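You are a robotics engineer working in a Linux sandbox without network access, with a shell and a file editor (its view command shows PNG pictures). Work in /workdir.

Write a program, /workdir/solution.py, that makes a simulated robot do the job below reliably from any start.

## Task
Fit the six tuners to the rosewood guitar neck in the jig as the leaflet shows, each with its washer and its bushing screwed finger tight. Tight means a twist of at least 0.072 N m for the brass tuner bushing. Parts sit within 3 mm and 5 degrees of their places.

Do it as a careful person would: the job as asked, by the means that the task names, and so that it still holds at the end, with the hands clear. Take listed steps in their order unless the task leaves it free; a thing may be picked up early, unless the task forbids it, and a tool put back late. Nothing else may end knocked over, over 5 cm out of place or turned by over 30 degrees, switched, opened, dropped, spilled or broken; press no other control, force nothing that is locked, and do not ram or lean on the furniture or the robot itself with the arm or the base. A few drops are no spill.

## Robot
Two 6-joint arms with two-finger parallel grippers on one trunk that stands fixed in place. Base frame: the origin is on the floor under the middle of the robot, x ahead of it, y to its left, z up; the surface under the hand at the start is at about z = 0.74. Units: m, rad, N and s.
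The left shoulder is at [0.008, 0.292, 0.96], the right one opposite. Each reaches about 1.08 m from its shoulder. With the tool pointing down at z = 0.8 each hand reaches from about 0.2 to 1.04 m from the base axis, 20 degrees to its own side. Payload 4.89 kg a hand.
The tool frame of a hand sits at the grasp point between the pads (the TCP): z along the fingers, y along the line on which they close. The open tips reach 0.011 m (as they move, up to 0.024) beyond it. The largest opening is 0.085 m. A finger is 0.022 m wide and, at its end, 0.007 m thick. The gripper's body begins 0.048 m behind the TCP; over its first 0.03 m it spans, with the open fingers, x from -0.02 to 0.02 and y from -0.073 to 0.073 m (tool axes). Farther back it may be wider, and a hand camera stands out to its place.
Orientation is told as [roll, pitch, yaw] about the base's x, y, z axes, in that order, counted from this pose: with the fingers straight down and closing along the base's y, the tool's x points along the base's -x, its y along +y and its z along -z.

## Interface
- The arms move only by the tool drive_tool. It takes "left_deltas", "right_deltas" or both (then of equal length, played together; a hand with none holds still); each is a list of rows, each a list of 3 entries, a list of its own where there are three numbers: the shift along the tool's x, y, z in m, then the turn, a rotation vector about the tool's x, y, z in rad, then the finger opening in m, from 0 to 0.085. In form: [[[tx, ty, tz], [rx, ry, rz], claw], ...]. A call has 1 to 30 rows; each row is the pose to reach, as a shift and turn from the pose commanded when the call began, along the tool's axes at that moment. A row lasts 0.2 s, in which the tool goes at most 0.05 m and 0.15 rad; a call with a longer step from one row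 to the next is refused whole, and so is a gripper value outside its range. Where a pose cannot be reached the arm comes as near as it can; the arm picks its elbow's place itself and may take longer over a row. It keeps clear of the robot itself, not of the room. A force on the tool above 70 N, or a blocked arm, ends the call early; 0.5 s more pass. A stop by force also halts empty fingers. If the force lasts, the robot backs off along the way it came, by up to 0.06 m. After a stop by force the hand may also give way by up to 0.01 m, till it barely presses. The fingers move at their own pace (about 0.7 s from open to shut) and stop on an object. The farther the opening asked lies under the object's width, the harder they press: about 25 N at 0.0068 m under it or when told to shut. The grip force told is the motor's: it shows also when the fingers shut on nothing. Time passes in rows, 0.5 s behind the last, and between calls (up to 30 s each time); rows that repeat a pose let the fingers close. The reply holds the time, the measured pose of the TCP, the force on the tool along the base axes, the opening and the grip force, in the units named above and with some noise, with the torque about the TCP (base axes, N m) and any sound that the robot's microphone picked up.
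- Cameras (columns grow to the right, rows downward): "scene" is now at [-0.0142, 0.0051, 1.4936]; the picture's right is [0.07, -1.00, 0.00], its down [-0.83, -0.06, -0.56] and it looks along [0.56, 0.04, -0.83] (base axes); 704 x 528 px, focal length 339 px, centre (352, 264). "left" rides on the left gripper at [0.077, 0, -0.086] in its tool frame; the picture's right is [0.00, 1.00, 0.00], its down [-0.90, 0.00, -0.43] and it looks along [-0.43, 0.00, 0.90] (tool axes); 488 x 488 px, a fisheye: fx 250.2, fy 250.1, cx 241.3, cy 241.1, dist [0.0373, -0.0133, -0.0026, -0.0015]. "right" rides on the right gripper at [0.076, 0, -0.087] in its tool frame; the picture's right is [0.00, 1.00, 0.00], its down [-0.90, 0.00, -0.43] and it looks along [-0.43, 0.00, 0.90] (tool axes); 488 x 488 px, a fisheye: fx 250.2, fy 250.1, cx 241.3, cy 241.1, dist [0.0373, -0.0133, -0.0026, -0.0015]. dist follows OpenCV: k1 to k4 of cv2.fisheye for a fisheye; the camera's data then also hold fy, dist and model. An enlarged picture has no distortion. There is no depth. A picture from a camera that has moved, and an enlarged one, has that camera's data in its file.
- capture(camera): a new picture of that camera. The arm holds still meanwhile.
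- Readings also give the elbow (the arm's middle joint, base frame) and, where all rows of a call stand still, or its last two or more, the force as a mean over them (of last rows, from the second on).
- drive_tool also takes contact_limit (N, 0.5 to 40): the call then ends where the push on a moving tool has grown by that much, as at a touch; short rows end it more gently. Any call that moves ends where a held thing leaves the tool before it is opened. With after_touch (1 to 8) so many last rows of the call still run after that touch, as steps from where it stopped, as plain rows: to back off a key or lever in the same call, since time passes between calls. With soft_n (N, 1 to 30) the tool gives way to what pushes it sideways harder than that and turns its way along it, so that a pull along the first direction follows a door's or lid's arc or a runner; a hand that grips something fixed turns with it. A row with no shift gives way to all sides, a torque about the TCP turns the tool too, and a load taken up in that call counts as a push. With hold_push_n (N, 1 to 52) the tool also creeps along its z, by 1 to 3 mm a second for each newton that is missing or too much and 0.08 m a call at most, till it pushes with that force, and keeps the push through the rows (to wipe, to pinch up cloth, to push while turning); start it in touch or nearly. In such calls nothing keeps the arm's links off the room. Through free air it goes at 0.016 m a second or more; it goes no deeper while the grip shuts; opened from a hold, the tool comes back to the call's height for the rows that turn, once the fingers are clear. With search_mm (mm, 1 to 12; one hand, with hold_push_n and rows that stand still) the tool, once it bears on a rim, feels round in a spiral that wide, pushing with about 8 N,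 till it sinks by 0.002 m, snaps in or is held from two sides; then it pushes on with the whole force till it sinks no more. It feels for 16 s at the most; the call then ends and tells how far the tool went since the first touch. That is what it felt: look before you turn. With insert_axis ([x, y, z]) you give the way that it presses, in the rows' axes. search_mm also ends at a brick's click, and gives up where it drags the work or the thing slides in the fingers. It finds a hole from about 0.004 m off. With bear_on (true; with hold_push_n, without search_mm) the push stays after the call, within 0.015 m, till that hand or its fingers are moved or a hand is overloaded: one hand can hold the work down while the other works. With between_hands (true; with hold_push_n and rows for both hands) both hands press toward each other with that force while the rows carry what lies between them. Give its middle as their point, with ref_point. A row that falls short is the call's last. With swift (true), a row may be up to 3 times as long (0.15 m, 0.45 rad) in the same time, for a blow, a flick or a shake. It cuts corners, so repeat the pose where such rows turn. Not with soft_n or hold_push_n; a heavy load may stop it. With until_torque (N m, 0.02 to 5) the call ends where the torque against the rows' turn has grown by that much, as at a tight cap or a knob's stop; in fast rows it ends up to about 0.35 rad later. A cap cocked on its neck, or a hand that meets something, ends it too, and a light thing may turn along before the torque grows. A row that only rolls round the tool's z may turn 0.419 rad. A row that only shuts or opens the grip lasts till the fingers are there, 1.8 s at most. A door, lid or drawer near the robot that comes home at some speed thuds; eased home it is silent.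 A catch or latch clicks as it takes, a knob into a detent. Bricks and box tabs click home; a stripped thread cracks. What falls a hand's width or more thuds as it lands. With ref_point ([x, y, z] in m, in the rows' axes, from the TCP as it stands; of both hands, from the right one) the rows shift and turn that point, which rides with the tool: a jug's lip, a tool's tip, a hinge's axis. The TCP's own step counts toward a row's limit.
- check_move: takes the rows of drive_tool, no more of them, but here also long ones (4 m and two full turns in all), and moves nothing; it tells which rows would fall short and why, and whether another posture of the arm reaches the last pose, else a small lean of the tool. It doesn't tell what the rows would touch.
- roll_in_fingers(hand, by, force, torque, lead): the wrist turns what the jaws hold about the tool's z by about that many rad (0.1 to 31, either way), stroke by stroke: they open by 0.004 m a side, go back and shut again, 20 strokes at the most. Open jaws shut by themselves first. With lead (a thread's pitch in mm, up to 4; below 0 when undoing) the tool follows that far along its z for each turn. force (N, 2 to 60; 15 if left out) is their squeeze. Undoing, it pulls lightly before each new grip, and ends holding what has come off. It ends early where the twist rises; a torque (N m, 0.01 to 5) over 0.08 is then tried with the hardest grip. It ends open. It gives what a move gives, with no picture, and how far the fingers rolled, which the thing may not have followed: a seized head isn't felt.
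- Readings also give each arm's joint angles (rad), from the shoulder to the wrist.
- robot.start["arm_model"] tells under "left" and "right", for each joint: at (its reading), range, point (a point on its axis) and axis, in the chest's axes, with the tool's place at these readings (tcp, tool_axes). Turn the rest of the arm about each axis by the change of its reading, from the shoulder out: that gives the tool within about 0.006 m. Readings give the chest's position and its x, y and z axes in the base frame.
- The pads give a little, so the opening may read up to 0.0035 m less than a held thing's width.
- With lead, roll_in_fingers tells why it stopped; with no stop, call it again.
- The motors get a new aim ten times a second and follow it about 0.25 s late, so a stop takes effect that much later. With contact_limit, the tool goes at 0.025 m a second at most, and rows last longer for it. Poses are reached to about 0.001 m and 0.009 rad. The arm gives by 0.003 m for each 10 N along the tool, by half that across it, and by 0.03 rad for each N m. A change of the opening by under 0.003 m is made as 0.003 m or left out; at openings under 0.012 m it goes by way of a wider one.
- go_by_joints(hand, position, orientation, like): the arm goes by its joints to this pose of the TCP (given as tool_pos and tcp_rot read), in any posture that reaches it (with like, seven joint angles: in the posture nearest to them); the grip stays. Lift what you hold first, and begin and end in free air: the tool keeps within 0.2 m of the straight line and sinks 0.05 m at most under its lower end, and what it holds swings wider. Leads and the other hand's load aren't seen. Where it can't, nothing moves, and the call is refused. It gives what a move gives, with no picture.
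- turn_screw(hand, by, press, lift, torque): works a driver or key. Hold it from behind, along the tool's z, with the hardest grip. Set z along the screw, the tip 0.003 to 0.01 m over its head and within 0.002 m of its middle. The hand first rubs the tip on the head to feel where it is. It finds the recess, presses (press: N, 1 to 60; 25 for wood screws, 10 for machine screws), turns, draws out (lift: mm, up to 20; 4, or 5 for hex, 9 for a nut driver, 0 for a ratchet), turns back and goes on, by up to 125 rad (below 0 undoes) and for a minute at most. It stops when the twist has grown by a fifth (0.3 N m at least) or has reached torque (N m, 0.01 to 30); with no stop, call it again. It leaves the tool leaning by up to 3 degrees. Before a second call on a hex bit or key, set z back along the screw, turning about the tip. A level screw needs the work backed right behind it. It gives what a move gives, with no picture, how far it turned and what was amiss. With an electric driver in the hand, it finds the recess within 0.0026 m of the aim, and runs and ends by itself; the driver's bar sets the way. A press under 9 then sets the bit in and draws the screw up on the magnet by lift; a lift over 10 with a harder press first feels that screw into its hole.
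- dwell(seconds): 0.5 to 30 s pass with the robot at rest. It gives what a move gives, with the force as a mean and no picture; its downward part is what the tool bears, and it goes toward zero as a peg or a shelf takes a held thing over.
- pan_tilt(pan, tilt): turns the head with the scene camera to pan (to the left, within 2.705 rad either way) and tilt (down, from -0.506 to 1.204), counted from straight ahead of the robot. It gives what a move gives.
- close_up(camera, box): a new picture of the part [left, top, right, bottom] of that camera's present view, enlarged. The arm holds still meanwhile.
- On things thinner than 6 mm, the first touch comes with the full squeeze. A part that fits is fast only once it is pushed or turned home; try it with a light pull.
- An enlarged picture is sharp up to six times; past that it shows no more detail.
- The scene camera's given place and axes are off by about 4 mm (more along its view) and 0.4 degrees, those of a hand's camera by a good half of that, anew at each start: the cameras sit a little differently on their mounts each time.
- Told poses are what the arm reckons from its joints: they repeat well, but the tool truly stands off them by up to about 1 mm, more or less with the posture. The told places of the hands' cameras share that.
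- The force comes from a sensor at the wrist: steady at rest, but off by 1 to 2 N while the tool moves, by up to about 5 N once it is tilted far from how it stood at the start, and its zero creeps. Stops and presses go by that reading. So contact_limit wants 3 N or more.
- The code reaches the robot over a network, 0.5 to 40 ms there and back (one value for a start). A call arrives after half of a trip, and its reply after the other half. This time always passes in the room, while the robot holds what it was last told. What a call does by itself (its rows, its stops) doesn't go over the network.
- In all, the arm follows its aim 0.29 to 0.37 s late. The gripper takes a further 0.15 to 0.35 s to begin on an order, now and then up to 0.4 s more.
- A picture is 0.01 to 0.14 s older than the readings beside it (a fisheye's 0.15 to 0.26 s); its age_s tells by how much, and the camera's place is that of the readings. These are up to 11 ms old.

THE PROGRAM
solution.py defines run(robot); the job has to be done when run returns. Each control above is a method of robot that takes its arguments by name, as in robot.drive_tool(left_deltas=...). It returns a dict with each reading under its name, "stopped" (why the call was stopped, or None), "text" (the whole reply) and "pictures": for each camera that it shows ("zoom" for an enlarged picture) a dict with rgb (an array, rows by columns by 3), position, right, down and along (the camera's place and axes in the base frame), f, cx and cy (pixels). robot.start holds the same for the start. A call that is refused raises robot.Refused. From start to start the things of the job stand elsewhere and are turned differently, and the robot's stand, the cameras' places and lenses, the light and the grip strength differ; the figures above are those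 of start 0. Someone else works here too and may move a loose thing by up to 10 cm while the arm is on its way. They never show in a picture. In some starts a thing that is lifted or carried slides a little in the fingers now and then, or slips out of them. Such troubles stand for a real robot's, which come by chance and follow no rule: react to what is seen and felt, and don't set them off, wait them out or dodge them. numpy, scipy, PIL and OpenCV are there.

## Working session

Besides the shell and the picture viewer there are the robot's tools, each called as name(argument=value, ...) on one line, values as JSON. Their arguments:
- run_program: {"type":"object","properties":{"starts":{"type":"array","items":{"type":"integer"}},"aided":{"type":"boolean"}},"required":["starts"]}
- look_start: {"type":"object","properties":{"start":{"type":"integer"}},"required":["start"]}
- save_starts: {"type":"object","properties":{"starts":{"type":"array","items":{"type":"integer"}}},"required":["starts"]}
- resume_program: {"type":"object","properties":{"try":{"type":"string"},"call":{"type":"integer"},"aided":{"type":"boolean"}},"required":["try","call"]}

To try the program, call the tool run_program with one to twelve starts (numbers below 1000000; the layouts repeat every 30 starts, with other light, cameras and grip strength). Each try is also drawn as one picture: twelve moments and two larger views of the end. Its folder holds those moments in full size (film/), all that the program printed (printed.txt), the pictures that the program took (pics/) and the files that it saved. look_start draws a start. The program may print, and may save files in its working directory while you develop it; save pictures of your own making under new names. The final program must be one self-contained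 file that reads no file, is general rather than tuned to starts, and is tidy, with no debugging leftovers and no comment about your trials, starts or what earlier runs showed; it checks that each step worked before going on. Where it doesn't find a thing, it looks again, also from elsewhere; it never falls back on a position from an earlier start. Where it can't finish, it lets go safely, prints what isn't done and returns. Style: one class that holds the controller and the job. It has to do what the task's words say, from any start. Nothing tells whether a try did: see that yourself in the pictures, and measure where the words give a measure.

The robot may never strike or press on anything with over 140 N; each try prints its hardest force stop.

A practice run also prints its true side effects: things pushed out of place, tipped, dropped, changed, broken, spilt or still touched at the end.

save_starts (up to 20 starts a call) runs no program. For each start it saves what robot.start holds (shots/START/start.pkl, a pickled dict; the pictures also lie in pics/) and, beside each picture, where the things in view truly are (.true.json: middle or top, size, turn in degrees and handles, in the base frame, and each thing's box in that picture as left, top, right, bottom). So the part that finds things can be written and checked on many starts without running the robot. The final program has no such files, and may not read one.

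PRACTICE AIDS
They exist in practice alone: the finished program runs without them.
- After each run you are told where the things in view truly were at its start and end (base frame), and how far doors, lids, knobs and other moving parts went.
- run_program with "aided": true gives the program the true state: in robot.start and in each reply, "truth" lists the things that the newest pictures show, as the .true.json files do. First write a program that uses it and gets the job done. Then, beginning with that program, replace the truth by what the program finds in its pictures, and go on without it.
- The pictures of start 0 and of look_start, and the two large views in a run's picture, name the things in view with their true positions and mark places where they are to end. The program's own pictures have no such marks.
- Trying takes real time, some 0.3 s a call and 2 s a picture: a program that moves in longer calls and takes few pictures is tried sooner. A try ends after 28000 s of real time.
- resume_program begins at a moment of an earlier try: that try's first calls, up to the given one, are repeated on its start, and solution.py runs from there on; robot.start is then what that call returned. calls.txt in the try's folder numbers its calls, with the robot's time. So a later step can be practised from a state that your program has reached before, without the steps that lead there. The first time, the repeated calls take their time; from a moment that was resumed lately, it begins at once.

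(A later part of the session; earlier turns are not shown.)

run_program(starts=[0,13,20,7,12,23,17,29], aided=true)

```text
start 0: the program ran to its end; ended at 661 s after 376 calls; force stops 1, the hardest at 70 N; side effects: none; picture: runs/031_start0/film.png
truly, at the start (base frame, m): rosewood guitar neck middle [0.614, -0.071, 0.783], turned -90.0 degrees; bass side tuner middle [0.599, 0.339, 0.768], turned -39.0 degrees; tuner washer middle [0.394, -0.05, 0.758], turned -90.0 degrees; bass side tuner middle [0.4, 0.371, 0.768], turned -179.0 degrees; tuner washer middle [0.394, -0.094, 0.758], turned -90.0 degrees; bass side tuner middle [0.408, 0.252, 0.768], turned 21.0 degrees; tuner washer middle [0.394, -0.138, 0.758], turned -90.0 degrees; treble side tuner middle [0.346, 0.239, 0.768], turned -103.0 degrees; tuner washer middle [0.394, -0.182, 0.758], turned -90.0 degrees; treble side tuner middle [0.346, 0.345, 0.768], turned 105.0 degrees; tuner washer middle [0.394, -0.226, 0.758], turned -90.0 degrees; treble side tuner middle [0.347, 0.396, 0.768], turned -92.0 degrees; tuner washer middle [0.394, -0.27, 0.758], turned -90.0 degrees; brass tuner bushing middle [0.394, 0.18, 0.755], turned 171.0 degrees; brass tuner bushing middle [0.421, -0.08, 0.755], turned 1.0 degrees; brass tuner bushing middle [0.372, 0.068, 0.755], turned -153.0 degrees
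truly, at the end (base frame, m): rosewood guitar neck middle [0.615, -0.071, 0.783], turned -90.0 degrees; bass side tuner middle [0.599, 0.339, 0.768], turned -40.0 degrees; tuner washer middle [0.489, 0.267, 0.75], turned -152.0 degrees; bass side tuner middle [0.401, 0.371, 0.768], turned -179.0 degrees; tuner washer middle [0.394, -0.094, 0.758], turned -90.0 degrees; bass side tuner middle [0.408, 0.252, 0.768], turned 21.0 degrees; tuner washer middle [0.394, -0.138, 0.758], turned -90.0 degrees; treble side tuner middle [0.347, 0.239, 0.768], turned -103.0 degrees; tuner washer middle [0.394, -0.182, 0.758], turned -90.0 degrees; treble side tuner middle [0.347, 0.345, 0.768], turned 105.0 degrees; tuner washer middle [0.394, -0.226, 0.758], turned -90.0 degrees; treble side tuner middle [0.348, 0.396, 0.768], turned -92.0 degrees; tuner washer middle [0.394, -0.27, 0.758], turned -90.0 degrees; brass tuner bushing middle [0.394, 0.18, 0.755], turned 171.0 degrees; brass tuner bushing middle [0.421, -0.08, 0.755], turned 1.0 degrees; brass tuner bushing middle [0.373, 0.068, 0.755], turned -153.0 degrees

start 13: the program crashed; ended at 397 s after 250 calls; force stops 3, the hardest at 70 N; side effects: none; picture: runs/031_start13/film.png
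truly, at the start (base frame, m): rosewood guitar neck middle [0.564, -0.021, 0.783], turned -90.0 degrees; bass side tuner middle [0.301, 0.366, 0.768], turned -81.0 degrees; tuner washer middle [0.344, 0.0, 0.758], turned -90.0 degrees; bass side tuner middle [0.567, 0.327, 0.768], turned -17.0 degrees; tuner washer middle [0.344, -0.044, 0.758], turned -90.0 degrees; bass side tuner middle [0.31, 0.437, 0.768], turned 83.0 degrees; tuner washer middle [0.344, -0.088, 0.758], turned -90.0 degrees; treble side tuner middle [0.554, 0.448, 0.768], turned -19.0 degrees; tuner washer middle [0.344, -0.132, 0.758], turned -90.0 degrees; treble side tuner middle [0.395, 0.386, 0.768], turned -106.0 degrees; tuner washer middle [0.344, -0.176, 0.758], turned -90.0 degrees; treble side tuner middle [0.301, 0.304, 0.768], turned 82.0 degrees; tuner washer middle [0.344, -0.22, 0.758], turned -90.0 degrees; brass tuner bushing middle [0.262, -0.074, 0.746], turned -93.0 degrees; brass tuner bushing middle [0.281, -0.02, 0.755], turned -82.0 degrees; brass tuner bushing middle [0.303, 0.102, 0.755], turned 112.0 degrees
truly, at the end (base frame, m): rosewood guitar neck middle [0.564, -0.021, 0.783], turned -90.0 degrees; bass side tuner middle [0.301, 0.366, 0.768], turned -81.0 degrees; tuner washer middle [0.434, 0.315, 0.75], turned 174.0 degrees; bass side tuner middle [0.568, 0.327, 0.768], turned -17.0 degrees; tuner washer middle [0.344, -0.044, 0.758], turned -90.0 degrees; bass side tuner middle [0.31, 0.437, 0.768], turned 83.0 degrees; tuner washer middle [0.344, -0.088, 0.758], turned -90.0 degrees; treble side tuner middle [0.555, 0.448, 0.768], turned -19.0 degrees; tuner washer middle [0.344, -0.132, 0.758], turned -90.0 degrees; treble side tuner middle [0.395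, 0.386, 0.768], turned -106.0 degrees; tuner washer middle [0.344, -0.176, 0.758], turned -90.0 degrees; treble side tuner middle [0.301, 0.304, 0.768], turned 82.0 degrees; tuner washer middle [0.344, -0.22, 0.758], turned -90.0 degrees; brass tuner bushing middle [0.262, -0.074, 0.746], turned -93.0 degrees; brass tuner bushing middle [0.282, -0.02, 0.755], turned -83.0 degrees; brass tuner bushing middle [0.303, 0.102, 0.755], turned 112.0 degrees
Traceback (most recent call last):
  File "solution.py", line 1423, in run
    try: _MAIN(job)
         ~~~~~^^^^^
  File "solution.py", line 1478, in _MAIN
    flat(job)
    ~~~~^^^^^
  File "solution.py", line 1450, in flat
    job.move(hand, pose_for(TIP, pos + 0.004 * UP, 0), hold=4)
    ~~~~~~~~^^^^^^^^^^^^^^^^^^^^^^^^^^^^^^^^^^^^^^^^^^^^^^^^^^
  File "solution.py", line 591, in move
    raise RuntimeError(f"the {hand} arm was stopped on its way")
RuntimeError: the left arm was stopped on its way

start 20: the program crashed; ended at 270 s after 177 calls; force stops 1, the hardest at 70 N; side effects: none; picture: runs/031_start20/film.png
truly, at the start (base frame, m): rosewood guitar neck middle [0.514, -0.021, 0.783], turned -90.0 degrees; bass side tuner middle [0.515, 0.382, 0.768], turned 14.0 degrees; tuner washer middle [0.294, 0.0, 0.758], turned -90.0 degrees; bass side tuner middle [0.278, 0.407, 0.768], turned 140.0 degrees; tuner washer middle [0.294, -0.044, 0.758], turned -90.0 degrees; bass side tuner middle [0.254, 0.345, 0.768], turned 97.0 degrees; tuner washer middle [0.294, -0.088, 0.758], turned -90.0 degrees; treble side tuner middle [0.379, 0.375, 0.768], turned 144.0 degrees; tuner washer middle [0.294, -0.132, 0.758], turned -90.0 degrees; treble side tuner middle [0.366, 0.446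, 0.768], turned -30.0 degrees; tuner washer middle [0.294, -0.176, 0.758], turned -90.0 degrees; treble side tuner middle [0.313, 0.339, 0.768], turned 32.0 degrees; tuner washer middle [0.294, -0.22, 0.758], turned -90.0 degrees; brass tuner bushing middle [0.215, -0.046, 0.745], turned 173.0 degrees; brass tuner bushing middle [0.206, -0.109, 0.746], turned 151.0 degrees; brass tuner bushing middle [0.273, -0.287, 0.755], turned -4.0 degrees
truly, at the end (base frame, m): rosewood guitar neck middle [0.514, -0.021, 0.783], turned -90.0 degrees; bass side tuner middle [0.515, 0.382, 0.768], turned 14.0 degrees; tuner washer middle [0.294, 0.0, 0.758], turned -90.0 degrees; bass side tuner middle [0.278, 0.407, 0.768], turned 140.0 degrees; tuner washer middle [0.294, -0.044, 0.758], turned -90.0 degrees; bass side tuner middle [0.254, 0.345, 0.768], turned 97.0 degrees; tuner washer middle [0.388, 0.321, 0.75], turned 180.0 degrees; treble side tuner middle [0.379, 0.375, 0.768], turned 144.0 degrees; tuner washer middle [0.294, -0.132, 0.758], turned -90.0 degrees; treble side tuner middle [0.366, 0.446, 0.768], turned -30.0 degrees; tuner washer middle [0.294, -0.176, 0.758], turned -90.0 degrees; treble side tuner middle [0.313, 0.339, 0.768], turned 32.0 degrees; tuner washer middle [0.294, -0.22, 0.758], turned -90.0 degrees; brass tuner bushing middle [0.273, -0.287, 0.755], turned -3.0 degrees; brass tuner bushing middle [0.476, -0.142, 0.755], turned -139.0 degrees; green parts board middle [0.392, 0.04, 0.757], turned -90.0 degrees
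Traceback (most recent call last):
  File "solution.py", line 1423, in run
    try: _MAIN(job)
         ~~~~~^^^^^
  File "solution.py", line 1478, in _MAIN
    flat(job)
    ~~~~^^^^^
  File "solution.py", line 1450, in flat
    job.move(hand, pose_for(TIP, pos + 0.004 * UP, 0), hold=4)
    ~~~~~~~~^^^^^^^^^^^^^^^^^^^^^^^^^^^^^^^^^^^^^^^^^^^^^^^^^^
  File "solution.py", line 591, in move
    raise RuntimeError(f"the {hand} arm was stopped on its way")
RuntimeError: the left arm was stopped on its way

start 7: the program ran to its end; ended at 227 s after 152 calls; force stops 1, the hardest at 70 N; side effects: none; picture: runs/031_start7/film.png
truly, at the start (base frame, m): rosewood guitar neck middle [0.614, -0.021, 0.783], turned -90.0 degrees; bass side tuner middle [0.363, 0.391, 0.768], turned -161.0 degrees; tuner washer middle [0.394, 0.0, 0.758], turned -90.0 degrees; bass side tuner middle [0.351, 0.304, 0.768], turned -40.0 degrees; tuner washer middle [0.394, -0.044, 0.758], turned -90.0 degrees; bass side tuner middle [0.485, 0.376, 0.768], turned 9.0 degrees; tuner washer middle [0.394, -0.088, 0.758], turned -90.0 degrees; treble side tuner middle [0.434, 0.347, 0.768], turned 45.0 degrees; tuner washer middle [0.394, -0.132, 0.758], turned -90.0 degrees; treble side tuner middle [0.6, 0.327, 0.768], turned -33.0 degrees; tuner washer middle [0.394, -0.176, 0.758], turned -90.0 degrees; treble side tuner middle [0.445, 0.439, 0.768], turned 50.0 degrees; tuner washer middle [0.394, -0.22, 0.758], turned -90.0 degrees; brass tuner bushing middle [0.335, 0.168, 0.755], turned 107.0 degrees; brass tuner bushing middle [0.387, 0.226, 0.755], turned -16.0 degrees; brass tuner bushing middle [0.336, 0.05, 0.755], turned 119.0 degrees
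truly, at the end (base frame, m): rosewood guitar neck middle [0.619, -0.024, 0.784], turned -91.0 degrees; bass side tuner middle [0.369, 0.387, 0.771], turned -162.0 degrees; tuner washer middle [0.399, 0.0, 0.759], turned -91.0 degrees; bass side tuner middle [0.357, 0.302, 0.771], turned -41.0 degrees; tuner washer middle [0.399, -0.044, 0.759], turned -91.0 degrees; bass side tuner middle [0.492, 0.372, 0.771], turned 8.0 degrees; tuner washer middle [0.496, 0.321, 0.748], turned 157.0 degrees; treble side tuner middle [0.44, 0.344, 0.771], turned 44.0 degrees; tuner washer middle [0.398, -0.131, 0.759], turned -91.0 degrees; treble side tuner middle [0.606, 0.323, 0.771], turned -33.0 degrees; tuner washer middle [0.398, -0.174, 0.759], turned -91.0 degrees; treble side tuner middle [0.452, 0.435, 0.772], turned 50.0 degrees; tuner washer middle [0.397, -0.218, 0.759], turned -91.0 degrees; brass tuner bushing middle [0.34, 0.165, 0.757], turned -91.0 degrees; brass tuner bushing middle [0.391, 0.223, 0.758], turned -89.0 degrees; brass tuner bushing middle [0.341, 0.048, 0.757], turned -92.0 degrees
lost

start 12: the program ran to its end; ended at 85 s after 83 calls; force stops 0; side effects: none; picture: runs/031_start12/film.png
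truly, at the start (base frame, m): rosewood guitar neck middle [0.614, -0.021, 0.783], turned -90.0 degrees; bass side tuner middle [0.43, 0.329, 0.768], turned -128.0 degrees; tuner washer middle [0.394, 0.0, 0.758], turned -90.0 degrees; bass side tuner middle [0.624, 0.414, 0.768], turned -158.0 degrees; tuner washer middle [0.394, -0.044, 0.758], turned -90.0 degrees; bass side tuner middle [0.464, 0.396, 0.768], turned -79.0 degrees; tuner washer middle [0.394, -0.088, 0.758], turned -90.0 degrees; treble side tuner middle [0.406, 0.394, 0.768], turned -1.0 degrees; tuner washer middle [0.394, -0.132, 0.758], turned -90.0 degrees; treble side tuner middle [0.366, 0.311, 0.768], turned -87.0 degrees; tuner washer middle [0.394, -0.176, 0.758], turned -90.0 degrees; treble side tuner middle [0.357, 0.385, 0.768], turned -96.0 degrees; tuner washer middle [0.394, -0.22, 0.758], turned -90.0 degrees; brass tuner bushing middle [0.412, 0.279, 0.755], turned 124.0 degrees; brass tuner bushing middle [0.365, 0.002, 0.755], turned -164.0 degrees; brass tuner bushing middle [0.388, 0.121, 0.755], turned 59.0 degrees
truly, at the end (base frame, m): rosewood guitar neck middle [0.614, -0.021, 0.783], turned -90.0 degrees; bass side tuner middle [0.43, 0.329, 0.768], turned -128.0 degrees; tuner washer middle [0.394, 0.0, 0.758], turned -90.0 degrees; bass side tuner middle [0.624, 0.414, 0.768], turned -158.0 degrees; tuner washer middle [0.487, 0.333, 0.75], turned 180.0 degrees; bass side tuner middle [0.464, 0.396, 0.768], turned -79.0 degrees; tuner washer middle [0.394, -0.088, 0.758], turned -90.0 degrees; treble side tuner middle [0.406, 0.394, 0.768], turned -1.0 degrees; tuner washer middle [0.394, -0.132, 0.758], turned -90.0 degrees; treble side tuner middle [0.366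, 0.311, 0.768], turned -87.0 degrees; tuner washer middle [0.394, -0.176, 0.758], turned -90.0 degrees; treble side tuner middle [0.357, 0.385, 0.768], turned -96.0 degrees; tuner washer middle [0.394, -0.22, 0.758], turned -90.0 degrees; brass tuner bushing middle [0.412, 0.279, 0.755], turned 125.0 degrees; brass tuner bushing middle [0.365, 0.002, 0.755], turned -164.0 degrees; brass tuner bushing middle [0.388, 0.121, 0.755], turned 59.0 degrees
lost

start 23: the program ran to its end; ended at 86 s after 83 calls; force stops 0; side effects: none; picture: runs/031_start23/film.png
truly, at the start (base frame, m): rosewood guitar neck middle [0.614, -0.021, 0.783], turned -90.0 degrees; bass side tuner middle [0.365, 0.309, 0.768], turned 121.0 degrees; tuner washer middle [0.394, 0.0, 0.758], turned -90.0 degrees; bass side tuner middle [0.598, 0.33, 0.768], turned 170.0 degrees; tuner washer middle [0.394, -0.044, 0.758], turned -90.0 degrees; bass side tuner middle [0.511, 0.434, 0.768], turned 87.0 degrees; tuner washer middle [0.394, -0.088, 0.758], turned -90.0 degrees; treble side tuner middle [0.338, 0.379, 0.768], turned -151.0 degrees; tuner washer middle [0.394, -0.132, 0.758], turned -90.0 degrees; treble side tuner middle [0.586, 0.422, 0.768], turned -72.0 degrees; tuner washer middle [0.394, -0.176, 0.758], turned -90.0 degrees; treble side tuner middle [0.471, 0.336, 0.768], turned 123.0 degrees; tuner washer middle [0.394, -0.22, 0.758], turned -90.0 degrees; brass tuner bushing middle [0.387, 0.206, 0.755], turned -72.0 degrees; brass tuner bushing middle [0.371, 0.096, 0.755], turned -93.0 degrees; brass tuner bushing middle [0.349, -0.088, 0.756], turned -90.0 degrees
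truly, at the end (base frame, m): rosewood guitar neck middle [0.614, -0.021, 0.783], turned -90.0 degrees; bass side tuner middle [0.365, 0.309, 0.768], turned 121.0 degrees; tuner washer middle [0.394, 0.0, 0.758], turned -90.0 degrees; bass side tuner middle [0.598, 0.33, 0.768], turned 170.0 degrees; tuner washer middle [0.523, 0.317, 0.75], turned -180.0 degrees; bass side tuner middle [0.511, 0.434, 0.768], turned 87.0 degrees; tuner washer middle [0.394, -0.088, 0.758], turned -90.0 degrees; treble side tuner middle [0.338, 0.379, 0.768], turned -151.0 degrees; tuner washer middle [0.394, -0.132, 0.758], turned -90.0 degrees; treble side tuner middle [0.586, 0.422, 0.768], turned -72.0 degrees; tuner washer middle [0.394, -0.176, 0.758], turned -90.0 degrees; treble side tuner middle [0.471, 0.336, 0.768], turned 123.0 degrees; tuner washer middle [0.394, -0.22, 0.758], turned -90.0 degrees; brass tuner bushing middle [0.387, 0.206, 0.755], turned -74.0 degrees; brass tuner bushing middle [0.371, 0.096, 0.755], turned -94.0 degrees; brass tuner bushing middle [0.349, -0.088, 0.756], turned -90.0 degrees
lost

start 17: the program crashed; ended at 267 s after 181 calls; force stops 2, the hardest at 70 N; side effects: none; picture: runs/031_start17/film.png
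truly, at the start (base frame, m): rosewood guitar neck middle [0.614, -0.021, 0.783], turned -90.0 degrees; bass side tuner middle [0.373, 0.354, 0.768], turned 63.0 degrees; tuner washer middle [0.394, 0.0, 0.758], turned -90.0 degrees; bass side tuner middle [0.337, 0.3, 0.768], turned 52.0 degrees; tuner washer middle [0.394, -0.044, 0.758], turned -90.0 degrees; bass side tuner middle [0.467, 0.344, 0.768], turned -5.0 degrees; tuner washer middle [0.394, -0.088, 0.758], turned -90.0 degrees; treble side tuner middle [0.535, 0.436, 0.768], turned -90.0 degrees; tuner washer middle [0.394, -0.132, 0.758], turned -90.0 degrees; treble side tuner middle [0.47, 0.44, 0.768], turned -28.0 degrees; tuner washer middle [0.394, -0.176, 0.758], turned -90.0 degrees; treble side tuner middle [0.594, 0.373, 0.768], turned 129.0 degrees; tuner washer middle [0.394, -0.22, 0.758], turned -90.0 degrees; brass tuner bushing middle [0.357, 0.195, 0.755], turned 129.0 degrees; brass tuner bushing middle [0.393, 0.098, 0.755], turned 31.0 degrees; brass tuner bushing middle [0.311, 0.146, 0.746], turned 172.0 degrees
truly, at the end (base frame, m): rosewood guitar neck middle [0.615, -0.023, 0.785], turned -90.0 degrees; bass side tuner middle [0.374, 0.353, 0.772], turned 63.0 degrees; tuner washer middle [0.395, -0.001, 0.76], turned -90.0 degrees; bass side tuner middle [0.338, 0.299, 0.772], turned 52.0 degrees; tuner washer middle [0.395, -0.045, 0.76], turned -90.0 degrees; bass side tuner middle [0.468, 0.343, 0.772], turned -5.0 degrees; tuner washer middle [0.512, 0.343, 0.747], turned -180.0 degrees; treble side tuner middle [0.536, 0.435, 0.773], turned -90.0 degrees; tuner washer middle [0.395, -0.133, 0.759], turned -90.0 degrees; treble side tuner middle [0.471, 0.439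, 0.773], turned -28.0 degrees; tuner washer middle [0.394, -0.177, 0.759], turned -90.0 degrees; treble side tuner middle [0.595, 0.371, 0.772], turned 129.0 degrees; tuner washer middle [0.394, -0.221, 0.759], turned -90.0 degrees; brass tuner bushing middle [0.358, 0.194, 0.758], turned -90.0 degrees; brass tuner bushing middle [0.393, 0.097, 0.758], turned -90.0 degrees; brass tuner bushing middle [0.311, 0.146, 0.746], turned 172.0 degrees
Traceback (most recent call last):
  File "solution.py", line 1423, in run
    try: _MAIN(job)
         ~~~~~^^^^^
  File "solution.py", line 1478, in _MAIN
    flat(job)
    ~~~~^^^^^
  File "solution.py", line 1450, in flat
    job.move(hand, pose_for(TIP, pos + 0.004 * UP, 0), hold=4)
    ~~~~~~~~^^^^^^^^^^^^^^^^^^^^^^^^^^^^^^^^^^^^^^^^^^^^^^^^^^
  File "solution.py", line 591, in move
    raise RuntimeError(f"the {hand} arm was stopped on its way")
RuntimeError: the left arm was stopped on its way

start 29: the program ran to its end; ended at 662 s after 376 calls; force stops 0; side effects: none; picture: runs/031_start29/film.png
truly, at the start (base frame, m): rosewood guitar neck middle [0.614, -0.121, 0.783], turned -90.0 degrees; bass side tuner middle [0.343, 0.255, 0.768], turned 166.0 degrees; tuner washer middle [0.394, -0.1, 0.758], turned -90.0 degrees; bass side tuner middle [0.4, 0.342, 0.768], turned 167.0 degrees; tuner washer middle [0.394, -0.144, 0.758], turned -90.0 degrees; bass side tuner middle [0.502, 0.23, 0.768], turned -21.0 degrees; tuner washer middle [0.394, -0.188, 0.758], turned -90.0 degrees; treble side tuner middle [0.517, 0.344, 0.768], turned -25.0 degrees; tuner washer middle [0.394, -0.232, 0.758], turned -90.0 degrees; treble side tuner middle [0.584, 0.28, 0.768], turned 50.0 degrees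; tuner washer middle [0.394, -0.276, 0.758], turned -90.0 degrees; treble side tuner middle [0.616, 0.343, 0.768], turned 24.0 degrees; tuner washer middle [0.394, -0.32, 0.758], turned -90.0 degrees; brass tuner bushing middle [0.352, -0.042, 0.755], turned -73.0 degrees; brass tuner bushing middle [0.346, 0.118, 0.755], turned -81.0 degrees; brass tuner bushing middle [0.354, 0.073, 0.755], turned -6.0 degrees
truly, at the end (base frame, m): rosewood guitar neck middle [0.615, -0.121, 0.783], turned -90.0 degrees; bass side tuner middle [0.343, 0.255, 0.768], turned 166.0 degrees; tuner washer middle [0.394, -0.1, 0.758], turned -90.0 degrees; bass side tuner middle [0.401, 0.342, 0.768], turned 167.0 degrees; tuner washer middle [0.394, -0.144, 0.758], turned -90.0 degrees; bass side tuner middle [0.502, 0.23, 0.768], turned -21.0 degrees; tuner washer middle [0.454, 0.229, 0.75], turned -180.0 degrees; treble side tuner middle [0.518, 0.344, 0.768], turned -25.0 degrees; tuner washer middle [0.394, -0.232, 0.758], turned -90.0 degrees; treble side tuner middle [0.584, 0.28, 0.768], turned 50.0 degrees; tuner washer middle [0.394, -0.276, 0.758], turned -90.0 degrees; treble side tuner middle [0.617, 0.343, 0.768], turned 24.0 degrees; tuner washer middle [0.394, -0.32, 0.758], turned -90.0 degrees; brass tuner bushing middle [0.352, -0.042, 0.755], turned -74.0 degrees; brass tuner bushing middle [0.346, 0.118, 0.755], turned -81.0 degrees; brass tuner bushing middle [0.354, 0.073, 0.755], turned -6.0 degrees
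```

```bash
cd /workdir; ls; wc -l src/*.py; cat src/00_head.py src/10_geometry.py src/20_vision.py
```

```text
build.py
cal1.py
cal2.py
cal3.py
dev.py
devtail.py
dm.py
dv.py
e.py
ed.py
ev.sh
lib0.py
lint.py
mont.py
mount0.npy
picks.py
pics
runs
shots
solution.py
src
src_ctx4
start0
strip.py
summ.py
t.py
t2.py
tr.sh
v
x.py
   25 src/00_head.py
   63 src/10_geometry.py
  216 src/20_vision.py
  192 src/30_parts.py
  220 src/50_control.py
   70 src/55_setup.py
  222 src/60_handling.py
   45 src/65_tuners.py
   78 src/70_neck.py
   46 src/75_washers.py
  124 src/80_bushings.py
   55 src/85_job.py
    4 src/90_run.py
 1360 total
from types import SimpleNamespace

import cv2
import numpy as np
from scipy.ndimage import gaussian_filter1d, map_coordinates
from scipy.spatial.transform import Rotation

MM = 0.001
DEG = np.pi / 180
UP = np.array([0.0, 0.0, 1.0])
LEFT, RIGHT = "left", "right"

FINGERS_DOWN = np.diag([-1.0, 1.0, -1.0])
TIP_REACH = np.array([[0, 12, 20, 30, 40, 60, 85], [24.1, 24.5, 24.3, 23.5, 22.4, 18.8, 10.9]]) * MM
TIP = 24.3 * MM * UP
WIDE = 85 * MM
WRIST_RANGE = 2.93
WRIST_OFFSET = 0.133
TABLE = 0.74
MAT_THICKNESS = 9 * MM
CLEAR = 0.11
MAT_COLOUR = (-0.225, -0.185)
VIEW_ERROR = 0.4 * MM
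MOUNT_SPREAD = [3 * MM] * 3 + [0.3 * DEG] * 3
MOUNT_REACHES = np.array([7, 5, 4, 3, 2, 1, 0.6, 0.4, 0.4]) * MM
# ---------------------------------------------------------------- geometry

def turn(yaw=0.0, pitch=0.0, roll=0.0):
    return Rotation.from_euler("ZYX", [yaw, pitch, roll]).as_matrix()


def tool_axes(pose):
    """Axes of a tool pose [x, y, z, yaw, pitch, roll]; a positive pitch raises the camera."""
    return turn(*pose[3:]) @ FINGERS_DOWN


def rotation(vector):
    return Rotation.from_rotvec(vector).as_matrix()


def make_pose(position, axes, near_yaw):
    yaw, pitch, roll = Rotation.from_matrix(axes @ FINGERS_DOWN).as_euler("ZYX")
    return np.array([*position, near_yaw + wrap(yaw - near_yaw), pitch, roll])


def pose_for(point, target, yaw, pitch=0.0):
    """The tool pose that puts a point of the tool's frame on the target."""
    return np.array([*(target - turn(yaw, pitch) @ FINGERS_DOWN @ point), yaw, pitch, 0.0])


def raised(pose, height):
    return pose + height * np.array([0, 0, 1, 0, 0, 0])


def yaw_of(axes):
    return np.arctan2(axes[1, 0], axes[0, 0])


def wrap(angle):
    return (angle + np.pi) % (2 * np.pi) - np.pi


def tip_reach(opening):
    """How far the fingertips stand out beyond the TCP."""
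    return float(np.interp(opening, *TIP_REACH))


def ring(radius, z, corners=24):
    a = np.arange(corners) * 2 * np.pi / corners
    return np.stack([radius * np.cos(a), radius * np.sin(a), np.full(corners, z)], 1)


def slab(length, width, rounding, heights, centre=(0.0, 0.0)):
    """Corner points of a rounded rectangle at each of the heights."""
    a = np.radians([q * 90 + d for q in range(4) for d in (1, 30, 60, 89)])
    x = np.sign(np.cos(a)) * (length / 2 - rounding) + rounding * np.cos(a) + centre[0]
    y = np.sign(np.sin(a)) * (width / 2 - rounding) + rounding * np.sin(a) + centre[1]
    return np.vstack([np.stack([x, y, np.full(len(a), z)], 1) for z in heights])


def block(x, y, z):
    return np.array([[a, b, c] for a in x for b in y for c in z], float)


def placed(parts, position, axes):
    return [part @ axes.T + position for part in parts]


# ---------------------------------------------------------------- vision

def camera_axes(picture):
    u, _, v = np.linalg.svd(np.array([picture[k] for k in ("right", "down", "along")], float).T)
    return u @ v


def make_view(picture):
    return SimpleNamespace(
        rgb=np.asarray(picture["rgb"]), f=picture["f"], centre=np.array([picture["cx"], picture["cy"]], float),
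        position=np.array(picture["position"], float), axes=camera_axes(picture), hand=[])


def mounted(view, mount):
    """The view of a hand's camera, set in its place on the tool."""
    position, axes = view.tool
    return SimpleNamespace(**{**vars(view), "position": position + axes @ mount[:3],
                              "axes": axes @ Rotation.from_rotvec(mount[3:]).as_matrix()})


def fisheye_pixels(lens, rays):
    off_axis = np.hypot(rays[..., :1], rays[..., 1:2]) + 1e-9
    angle = np.arctan2(off_axis, rays[..., 2:])
    bent = angle * (1 + sum(k * angle ** (2 * n + 2) for n, k in enumerate(lens["dist"])))
    return rays[..., :2] / off_axis * bent * [lens["f"], lens["fy"]] + [lens["cx"], lens["cy"]]


def project(view, points):
    q = (np.asarray(points) - view.position) @ view.axes
    return view.f * q[..., :2] / np.maximum(q[..., 2:], 1e-3) + view.centre - 0.5


def plan_view(view, image, centre, half, step):
    """The image redrawn on the level plane through centre (rows along x, columns along y),
    and the place of each of its pixels."""
    nx, ny = (np.broadcast_to(half, 2) / step).astype(int)
    x, y = np.meshgrid(np.arange(-nx, nx + 1) * step, np.arange(-ny, ny + 1) * step, indexing="ij")
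    grid = np.stack([x, y, np.zeros_like(x)], -1) + centre
    uv = project(view, grid).astype(np.float32)
    return cv2.remap(image, uv[..., 0], uv[..., 1], cv2.INTER_LINEAR), grid


def colours(view, blur=0.8):
    """Log ratios of red and of blue to green, and the smoothed picture."""
    rgb = cv2.GaussianBlur(view.rgb.astype(np.float32), (0, 0), blur) + 5
    return np.log(rgb[..., 0] / rgb[..., 1]), np.log(rgb[..., 2] / rgb[..., 1]), rgb


def white_balance(view):
    """Gains that give the mat its true colour, or None where too little of it shows."""
    red, blue, rgb = colours(view, 1.2)
    mat = (red < -0.1) & (blue < -0.03) & (rgb[..., 1] > 40)
    if mat.mean() < 0.15:
        return None
    gains = np.exp([MAT_COLOUR[0] - np.median(red[mat]), 0, MAT_COLOUR[1] - np.median(blue[mat])])
    return gains / gains.min()


def ramp(value, low, high):
    return np.clip((value - low) / (high - low), 0, 1).astype(np.float32)


def greyness(view):
    red, blue, _ = colours(view, 0.6)
    return ramp(np.hypot(red - 0.01, 0.7 * (blue + 0.05)), 0.15, 0.06)


def silveriness(view):
    """Greyness without the haze that glare spreads round a shiny thing."""
    grey, light = greyness(view), colours(view, 0.6)[2].mean(-1)
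    return grey * ramp(light / (cv2.dilate(light * grey, np.ones((13, 13), np.uint8)) + 1), 0.35, 0.8)


def greenness(view):
    red, blue, _ = colours(view, 1.2)
    return ramp(red, -0.04, -0.16) * ramp(blue, 0.08, -0.02) * ramp(blue, -0.6, -0.45)


def brassiness(view):
    """Deep yellow, with the glaring faces that adjoin it."""
    red, blue, rgb = colours(view)
    brass = ramp(blue + 0.5 * np.maximum(red, 0), -0.35, -0.75) * ramp(red, 0.75, 0.55)
    both = np.minimum(brass + ramp(rgb[..., 1], 215, 250) * ramp(red, 0.2, 0.1), 1)
    patches = cv2.connectedComponents((both > 0.3).astype(np.uint8))[1]
    share = np.bincount(patches.ravel(), brass.ravel()) / np.bincount(patches.ravel())
    return np.where(share[patches] > 0.15, both, brass)


def paintedness(view):
    rgb = colours(view)[2]
    paint = rgb[..., 0] - 2 * rgb[..., 1] + rgb[..., 2]
    return ramp(paint, 0, max(np.percentile(paint, 97), 30))


def woodiness(view):
    red, blue, _ = colours(view)
    return ramp(red - blue, 0.15, 0.45) * (1 - darkness(view))


def darkness(view):
    light = colours(view)[2].mean(-1)
    return ramp(light / np.percentile(light, 85), 0.7, 0.15)


def inside(polygon, pixels):
    """Depth of the pixels in a convex polygon that cv2.convexHull has ordered."""
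    side = np.roll(polygon, -1, 0) - polygon
    inward = np.stack([-side[:, 1], side[:, 0]], 1) / (np.linalg.norm(side, axis=1)[:, None] + 1e-9)
    return (pixels @ inward.T - (polygon * inward).sum(1)).min(1)


def outline(view, parts, hiding, spacing=5.0):
    """Samples on the visible outline of convex parts: the two corners that each lies between,
    its share of the way from the first to the second, and its outward normal."""
    corners = [project(view, part) for part in parts + hiding]
    hulls = [cv2.convexHull(c.astype(np.float32), returnPoints=False)[:, 0] for c in corners]
    samples, offset = [], 0
    for k, (uv, hull) in enumerate(zip(corners[:len(parts)], hulls)):
        after = np.roll(hull, -1)
        side = uv[after] - uv[hull]
        length = np.linalg.norm(side, axis=1) + 1e-9
        way = np.linspace(0, length.sum(), int(np.clip(length.sum() / spacing, 12, 120)), endpoint=False)
        n = np.searchsorted(np.cumsum(length), way, side="right")
        share = (way - np.cumsum(length)[n] + length[n]) / length[n]
        pixels = uv[hull[n]] + side[n] * share[:, None]
        seen = np.ones(len(n), bool)
        for j in range(len(corners)):
            if j != k:
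                seen &= inside(corners[j][hulls[j]], pixels) < -2
        normal = np.stack([side[n, 1], -side[n, 0]], 1) / length[n, None]
        samples.append([a[seen] for a in (hull[n] + offset, after[n] + offset, share, normal)])
        offset += len(uv)
    return [np.concatenate(column) for column in zip(*samples)]


def find_edges(image, pixels, normals, reach):
    """Offset along each normal at which the image falls most steeply, and that fall."""
    way = np.arange(-reach - 3, reach + 3.01, 0.5)
    spots = pixels[:, None] + way[None, :, None] * normals[:, None]
    profile = map_coordinates(image, [spots[..., 1], spots[..., 0]], order=1, cval=np.nan)
    fall = -gaussian_filter1d(profile, 2, axis=1, order=1)[:, 5:-5] * 8
    in_picture = np.isfinite(profile[:, len(way) // 2])
    fall, way = np.nan_to_num(fall), way[5:-5]
    best = (fall * (1 - 0.4 * (way / reach) ** 2))[:, 1:-1].argmax(1) + 1
    before, peak, after = (fall[np.arange(len(best)), best + d] for d in (-1, 0, 1))
    fine = np.clip(0.5 * (before - after) / np.minimum(before - 2 * peak + after, -1e-9), -1, 1)
    return way[best] + 0.5 * fine, peak, in_picture


def fit_outlines(images, scene, guess, spread, reaches, contrast=0.12):
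    """Fit parameters so that modelled outlines lie on the edges of the images.

    scene(parameters) gives for each image its view, the convex parts that stand out in it and
    the parts that may hide them. spread is how far each parameter may be off its guess, and
    reaches are the search widths of the rounds in metres. Returns the parameters and, for each
    image, the share of the outline that was found in place."""
    guess, spread = np.array(guess, float), np.array(spread, float)
    x, shares = guess.copy(), []

    def sampled(parameters, samples):
        spots = []
        for (view, parts, _), (first, second, share, _) in zip(scene(parameters), samples):
            uv = project(view, np.vstack(parts))
            spots.append(uv[first] + (uv[second] - uv[first]) * share[:, None])
        return spots

    for reach in reaches:
        sights = scene(x)
        samples = [outline(*sight) for sight in sights]
        spots = sampled(x, samples)
        offsets, weights, shares = [], [], []
        for image, (view, parts, _), sample, pixels in zip(images, sights, samples, spots):
            scale = view.f / max((np.vstack(parts).mean(0) - view.position) @ view.axes[:, 2], 0.02)
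            width = max(2.5, reach * scale)
            offset, fall, in_picture = find_edges(image, pixels, sample[3], width)
            offsets.append(offset)
            weights.append(np.where(fall > contrast, 1 / (0.3 * width), 0))
            hits = (fall > contrast) & (abs(offset) < max(1.5, 0.0004 * scale))
            shares.append(hits.sum() / max(in_picture.sum(), 0.5 * len(hits), 1))
        offsets, weights = np.concatenate(offsets), np.concatenate(weights)
        normals, spots = np.vstack([s[3] for s in samples]), np.vstack(spots)
        slopes = np.stack([((np.vstack(sampled(x + 0.01 * step, samples)) - spots) * normals).sum(1) * 100
                           for step in np.diag(spread)], 1)
        change = np.zeros(len(x))
        for _ in range(8):
            w = weights ** 2 / (1 + (weights * (offsets - slopes @ change)) ** 2) ** 2
            change = np.linalg.solve(slopes.T @ (slopes * w[:, None]) + np.eye(len(x)),
                                     slopes.T @ (w * offsets) + (guess - x) / spread)
        x = x + change * spread
    return x, shares


def find_circles(view, centre, radii, half):
    """The middle of level, concentric edges of these radii near centre, be they bright or dark."""
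    step = 0.05 * MM
    light = np.sqrt(colours(view, 0.6)[2])
    plan, grid = plan_view(view, light, centre, half + max(radii) + step, step)
    slopes = np.gradient(cv2.GaussianBlur(plan, (0, 0), 1.5), axis=(0, 1))
    votes, margin = 0, int(max(radii) / step)
    for way in ring(1, 0, 48)[:, :2]:
        along = np.linalg.norm(way[0] * slopes[0] + way[1] * slopes[1], axis=-1)
        across = np.linalg.norm(way[1] * slopes[0] - way[0] * slopes[1], axis=-1)
        edge = np.sqrt(np.maximum(along - across, 0))
        votes = votes + sum(np.roll(edge, -np.round(way * radius / step).astype(int), (0, 1)) for radius in radii)
    votes = cv2.GaussianBlur(votes, (0, 0), 1.5)[margin:-margin, margin:-margin]
    return grid[margin:-margin, margin:-margin][np.unravel_index(votes.argmax(), votes.shape)]


def silhouette(view, parts):
    mask = np.zeros(view.rgb.shape[:2], np.uint8)
    for part in parts:
        hull = cv2.convexHull(np.clip(project(view, part), -2000, 2000).astype(np.float32))
        cv2.fillConvexPoly(mask, np.round(hull * 16).astype(np.int32), 1, cv2.LINE_8, 4)
    return mask
```

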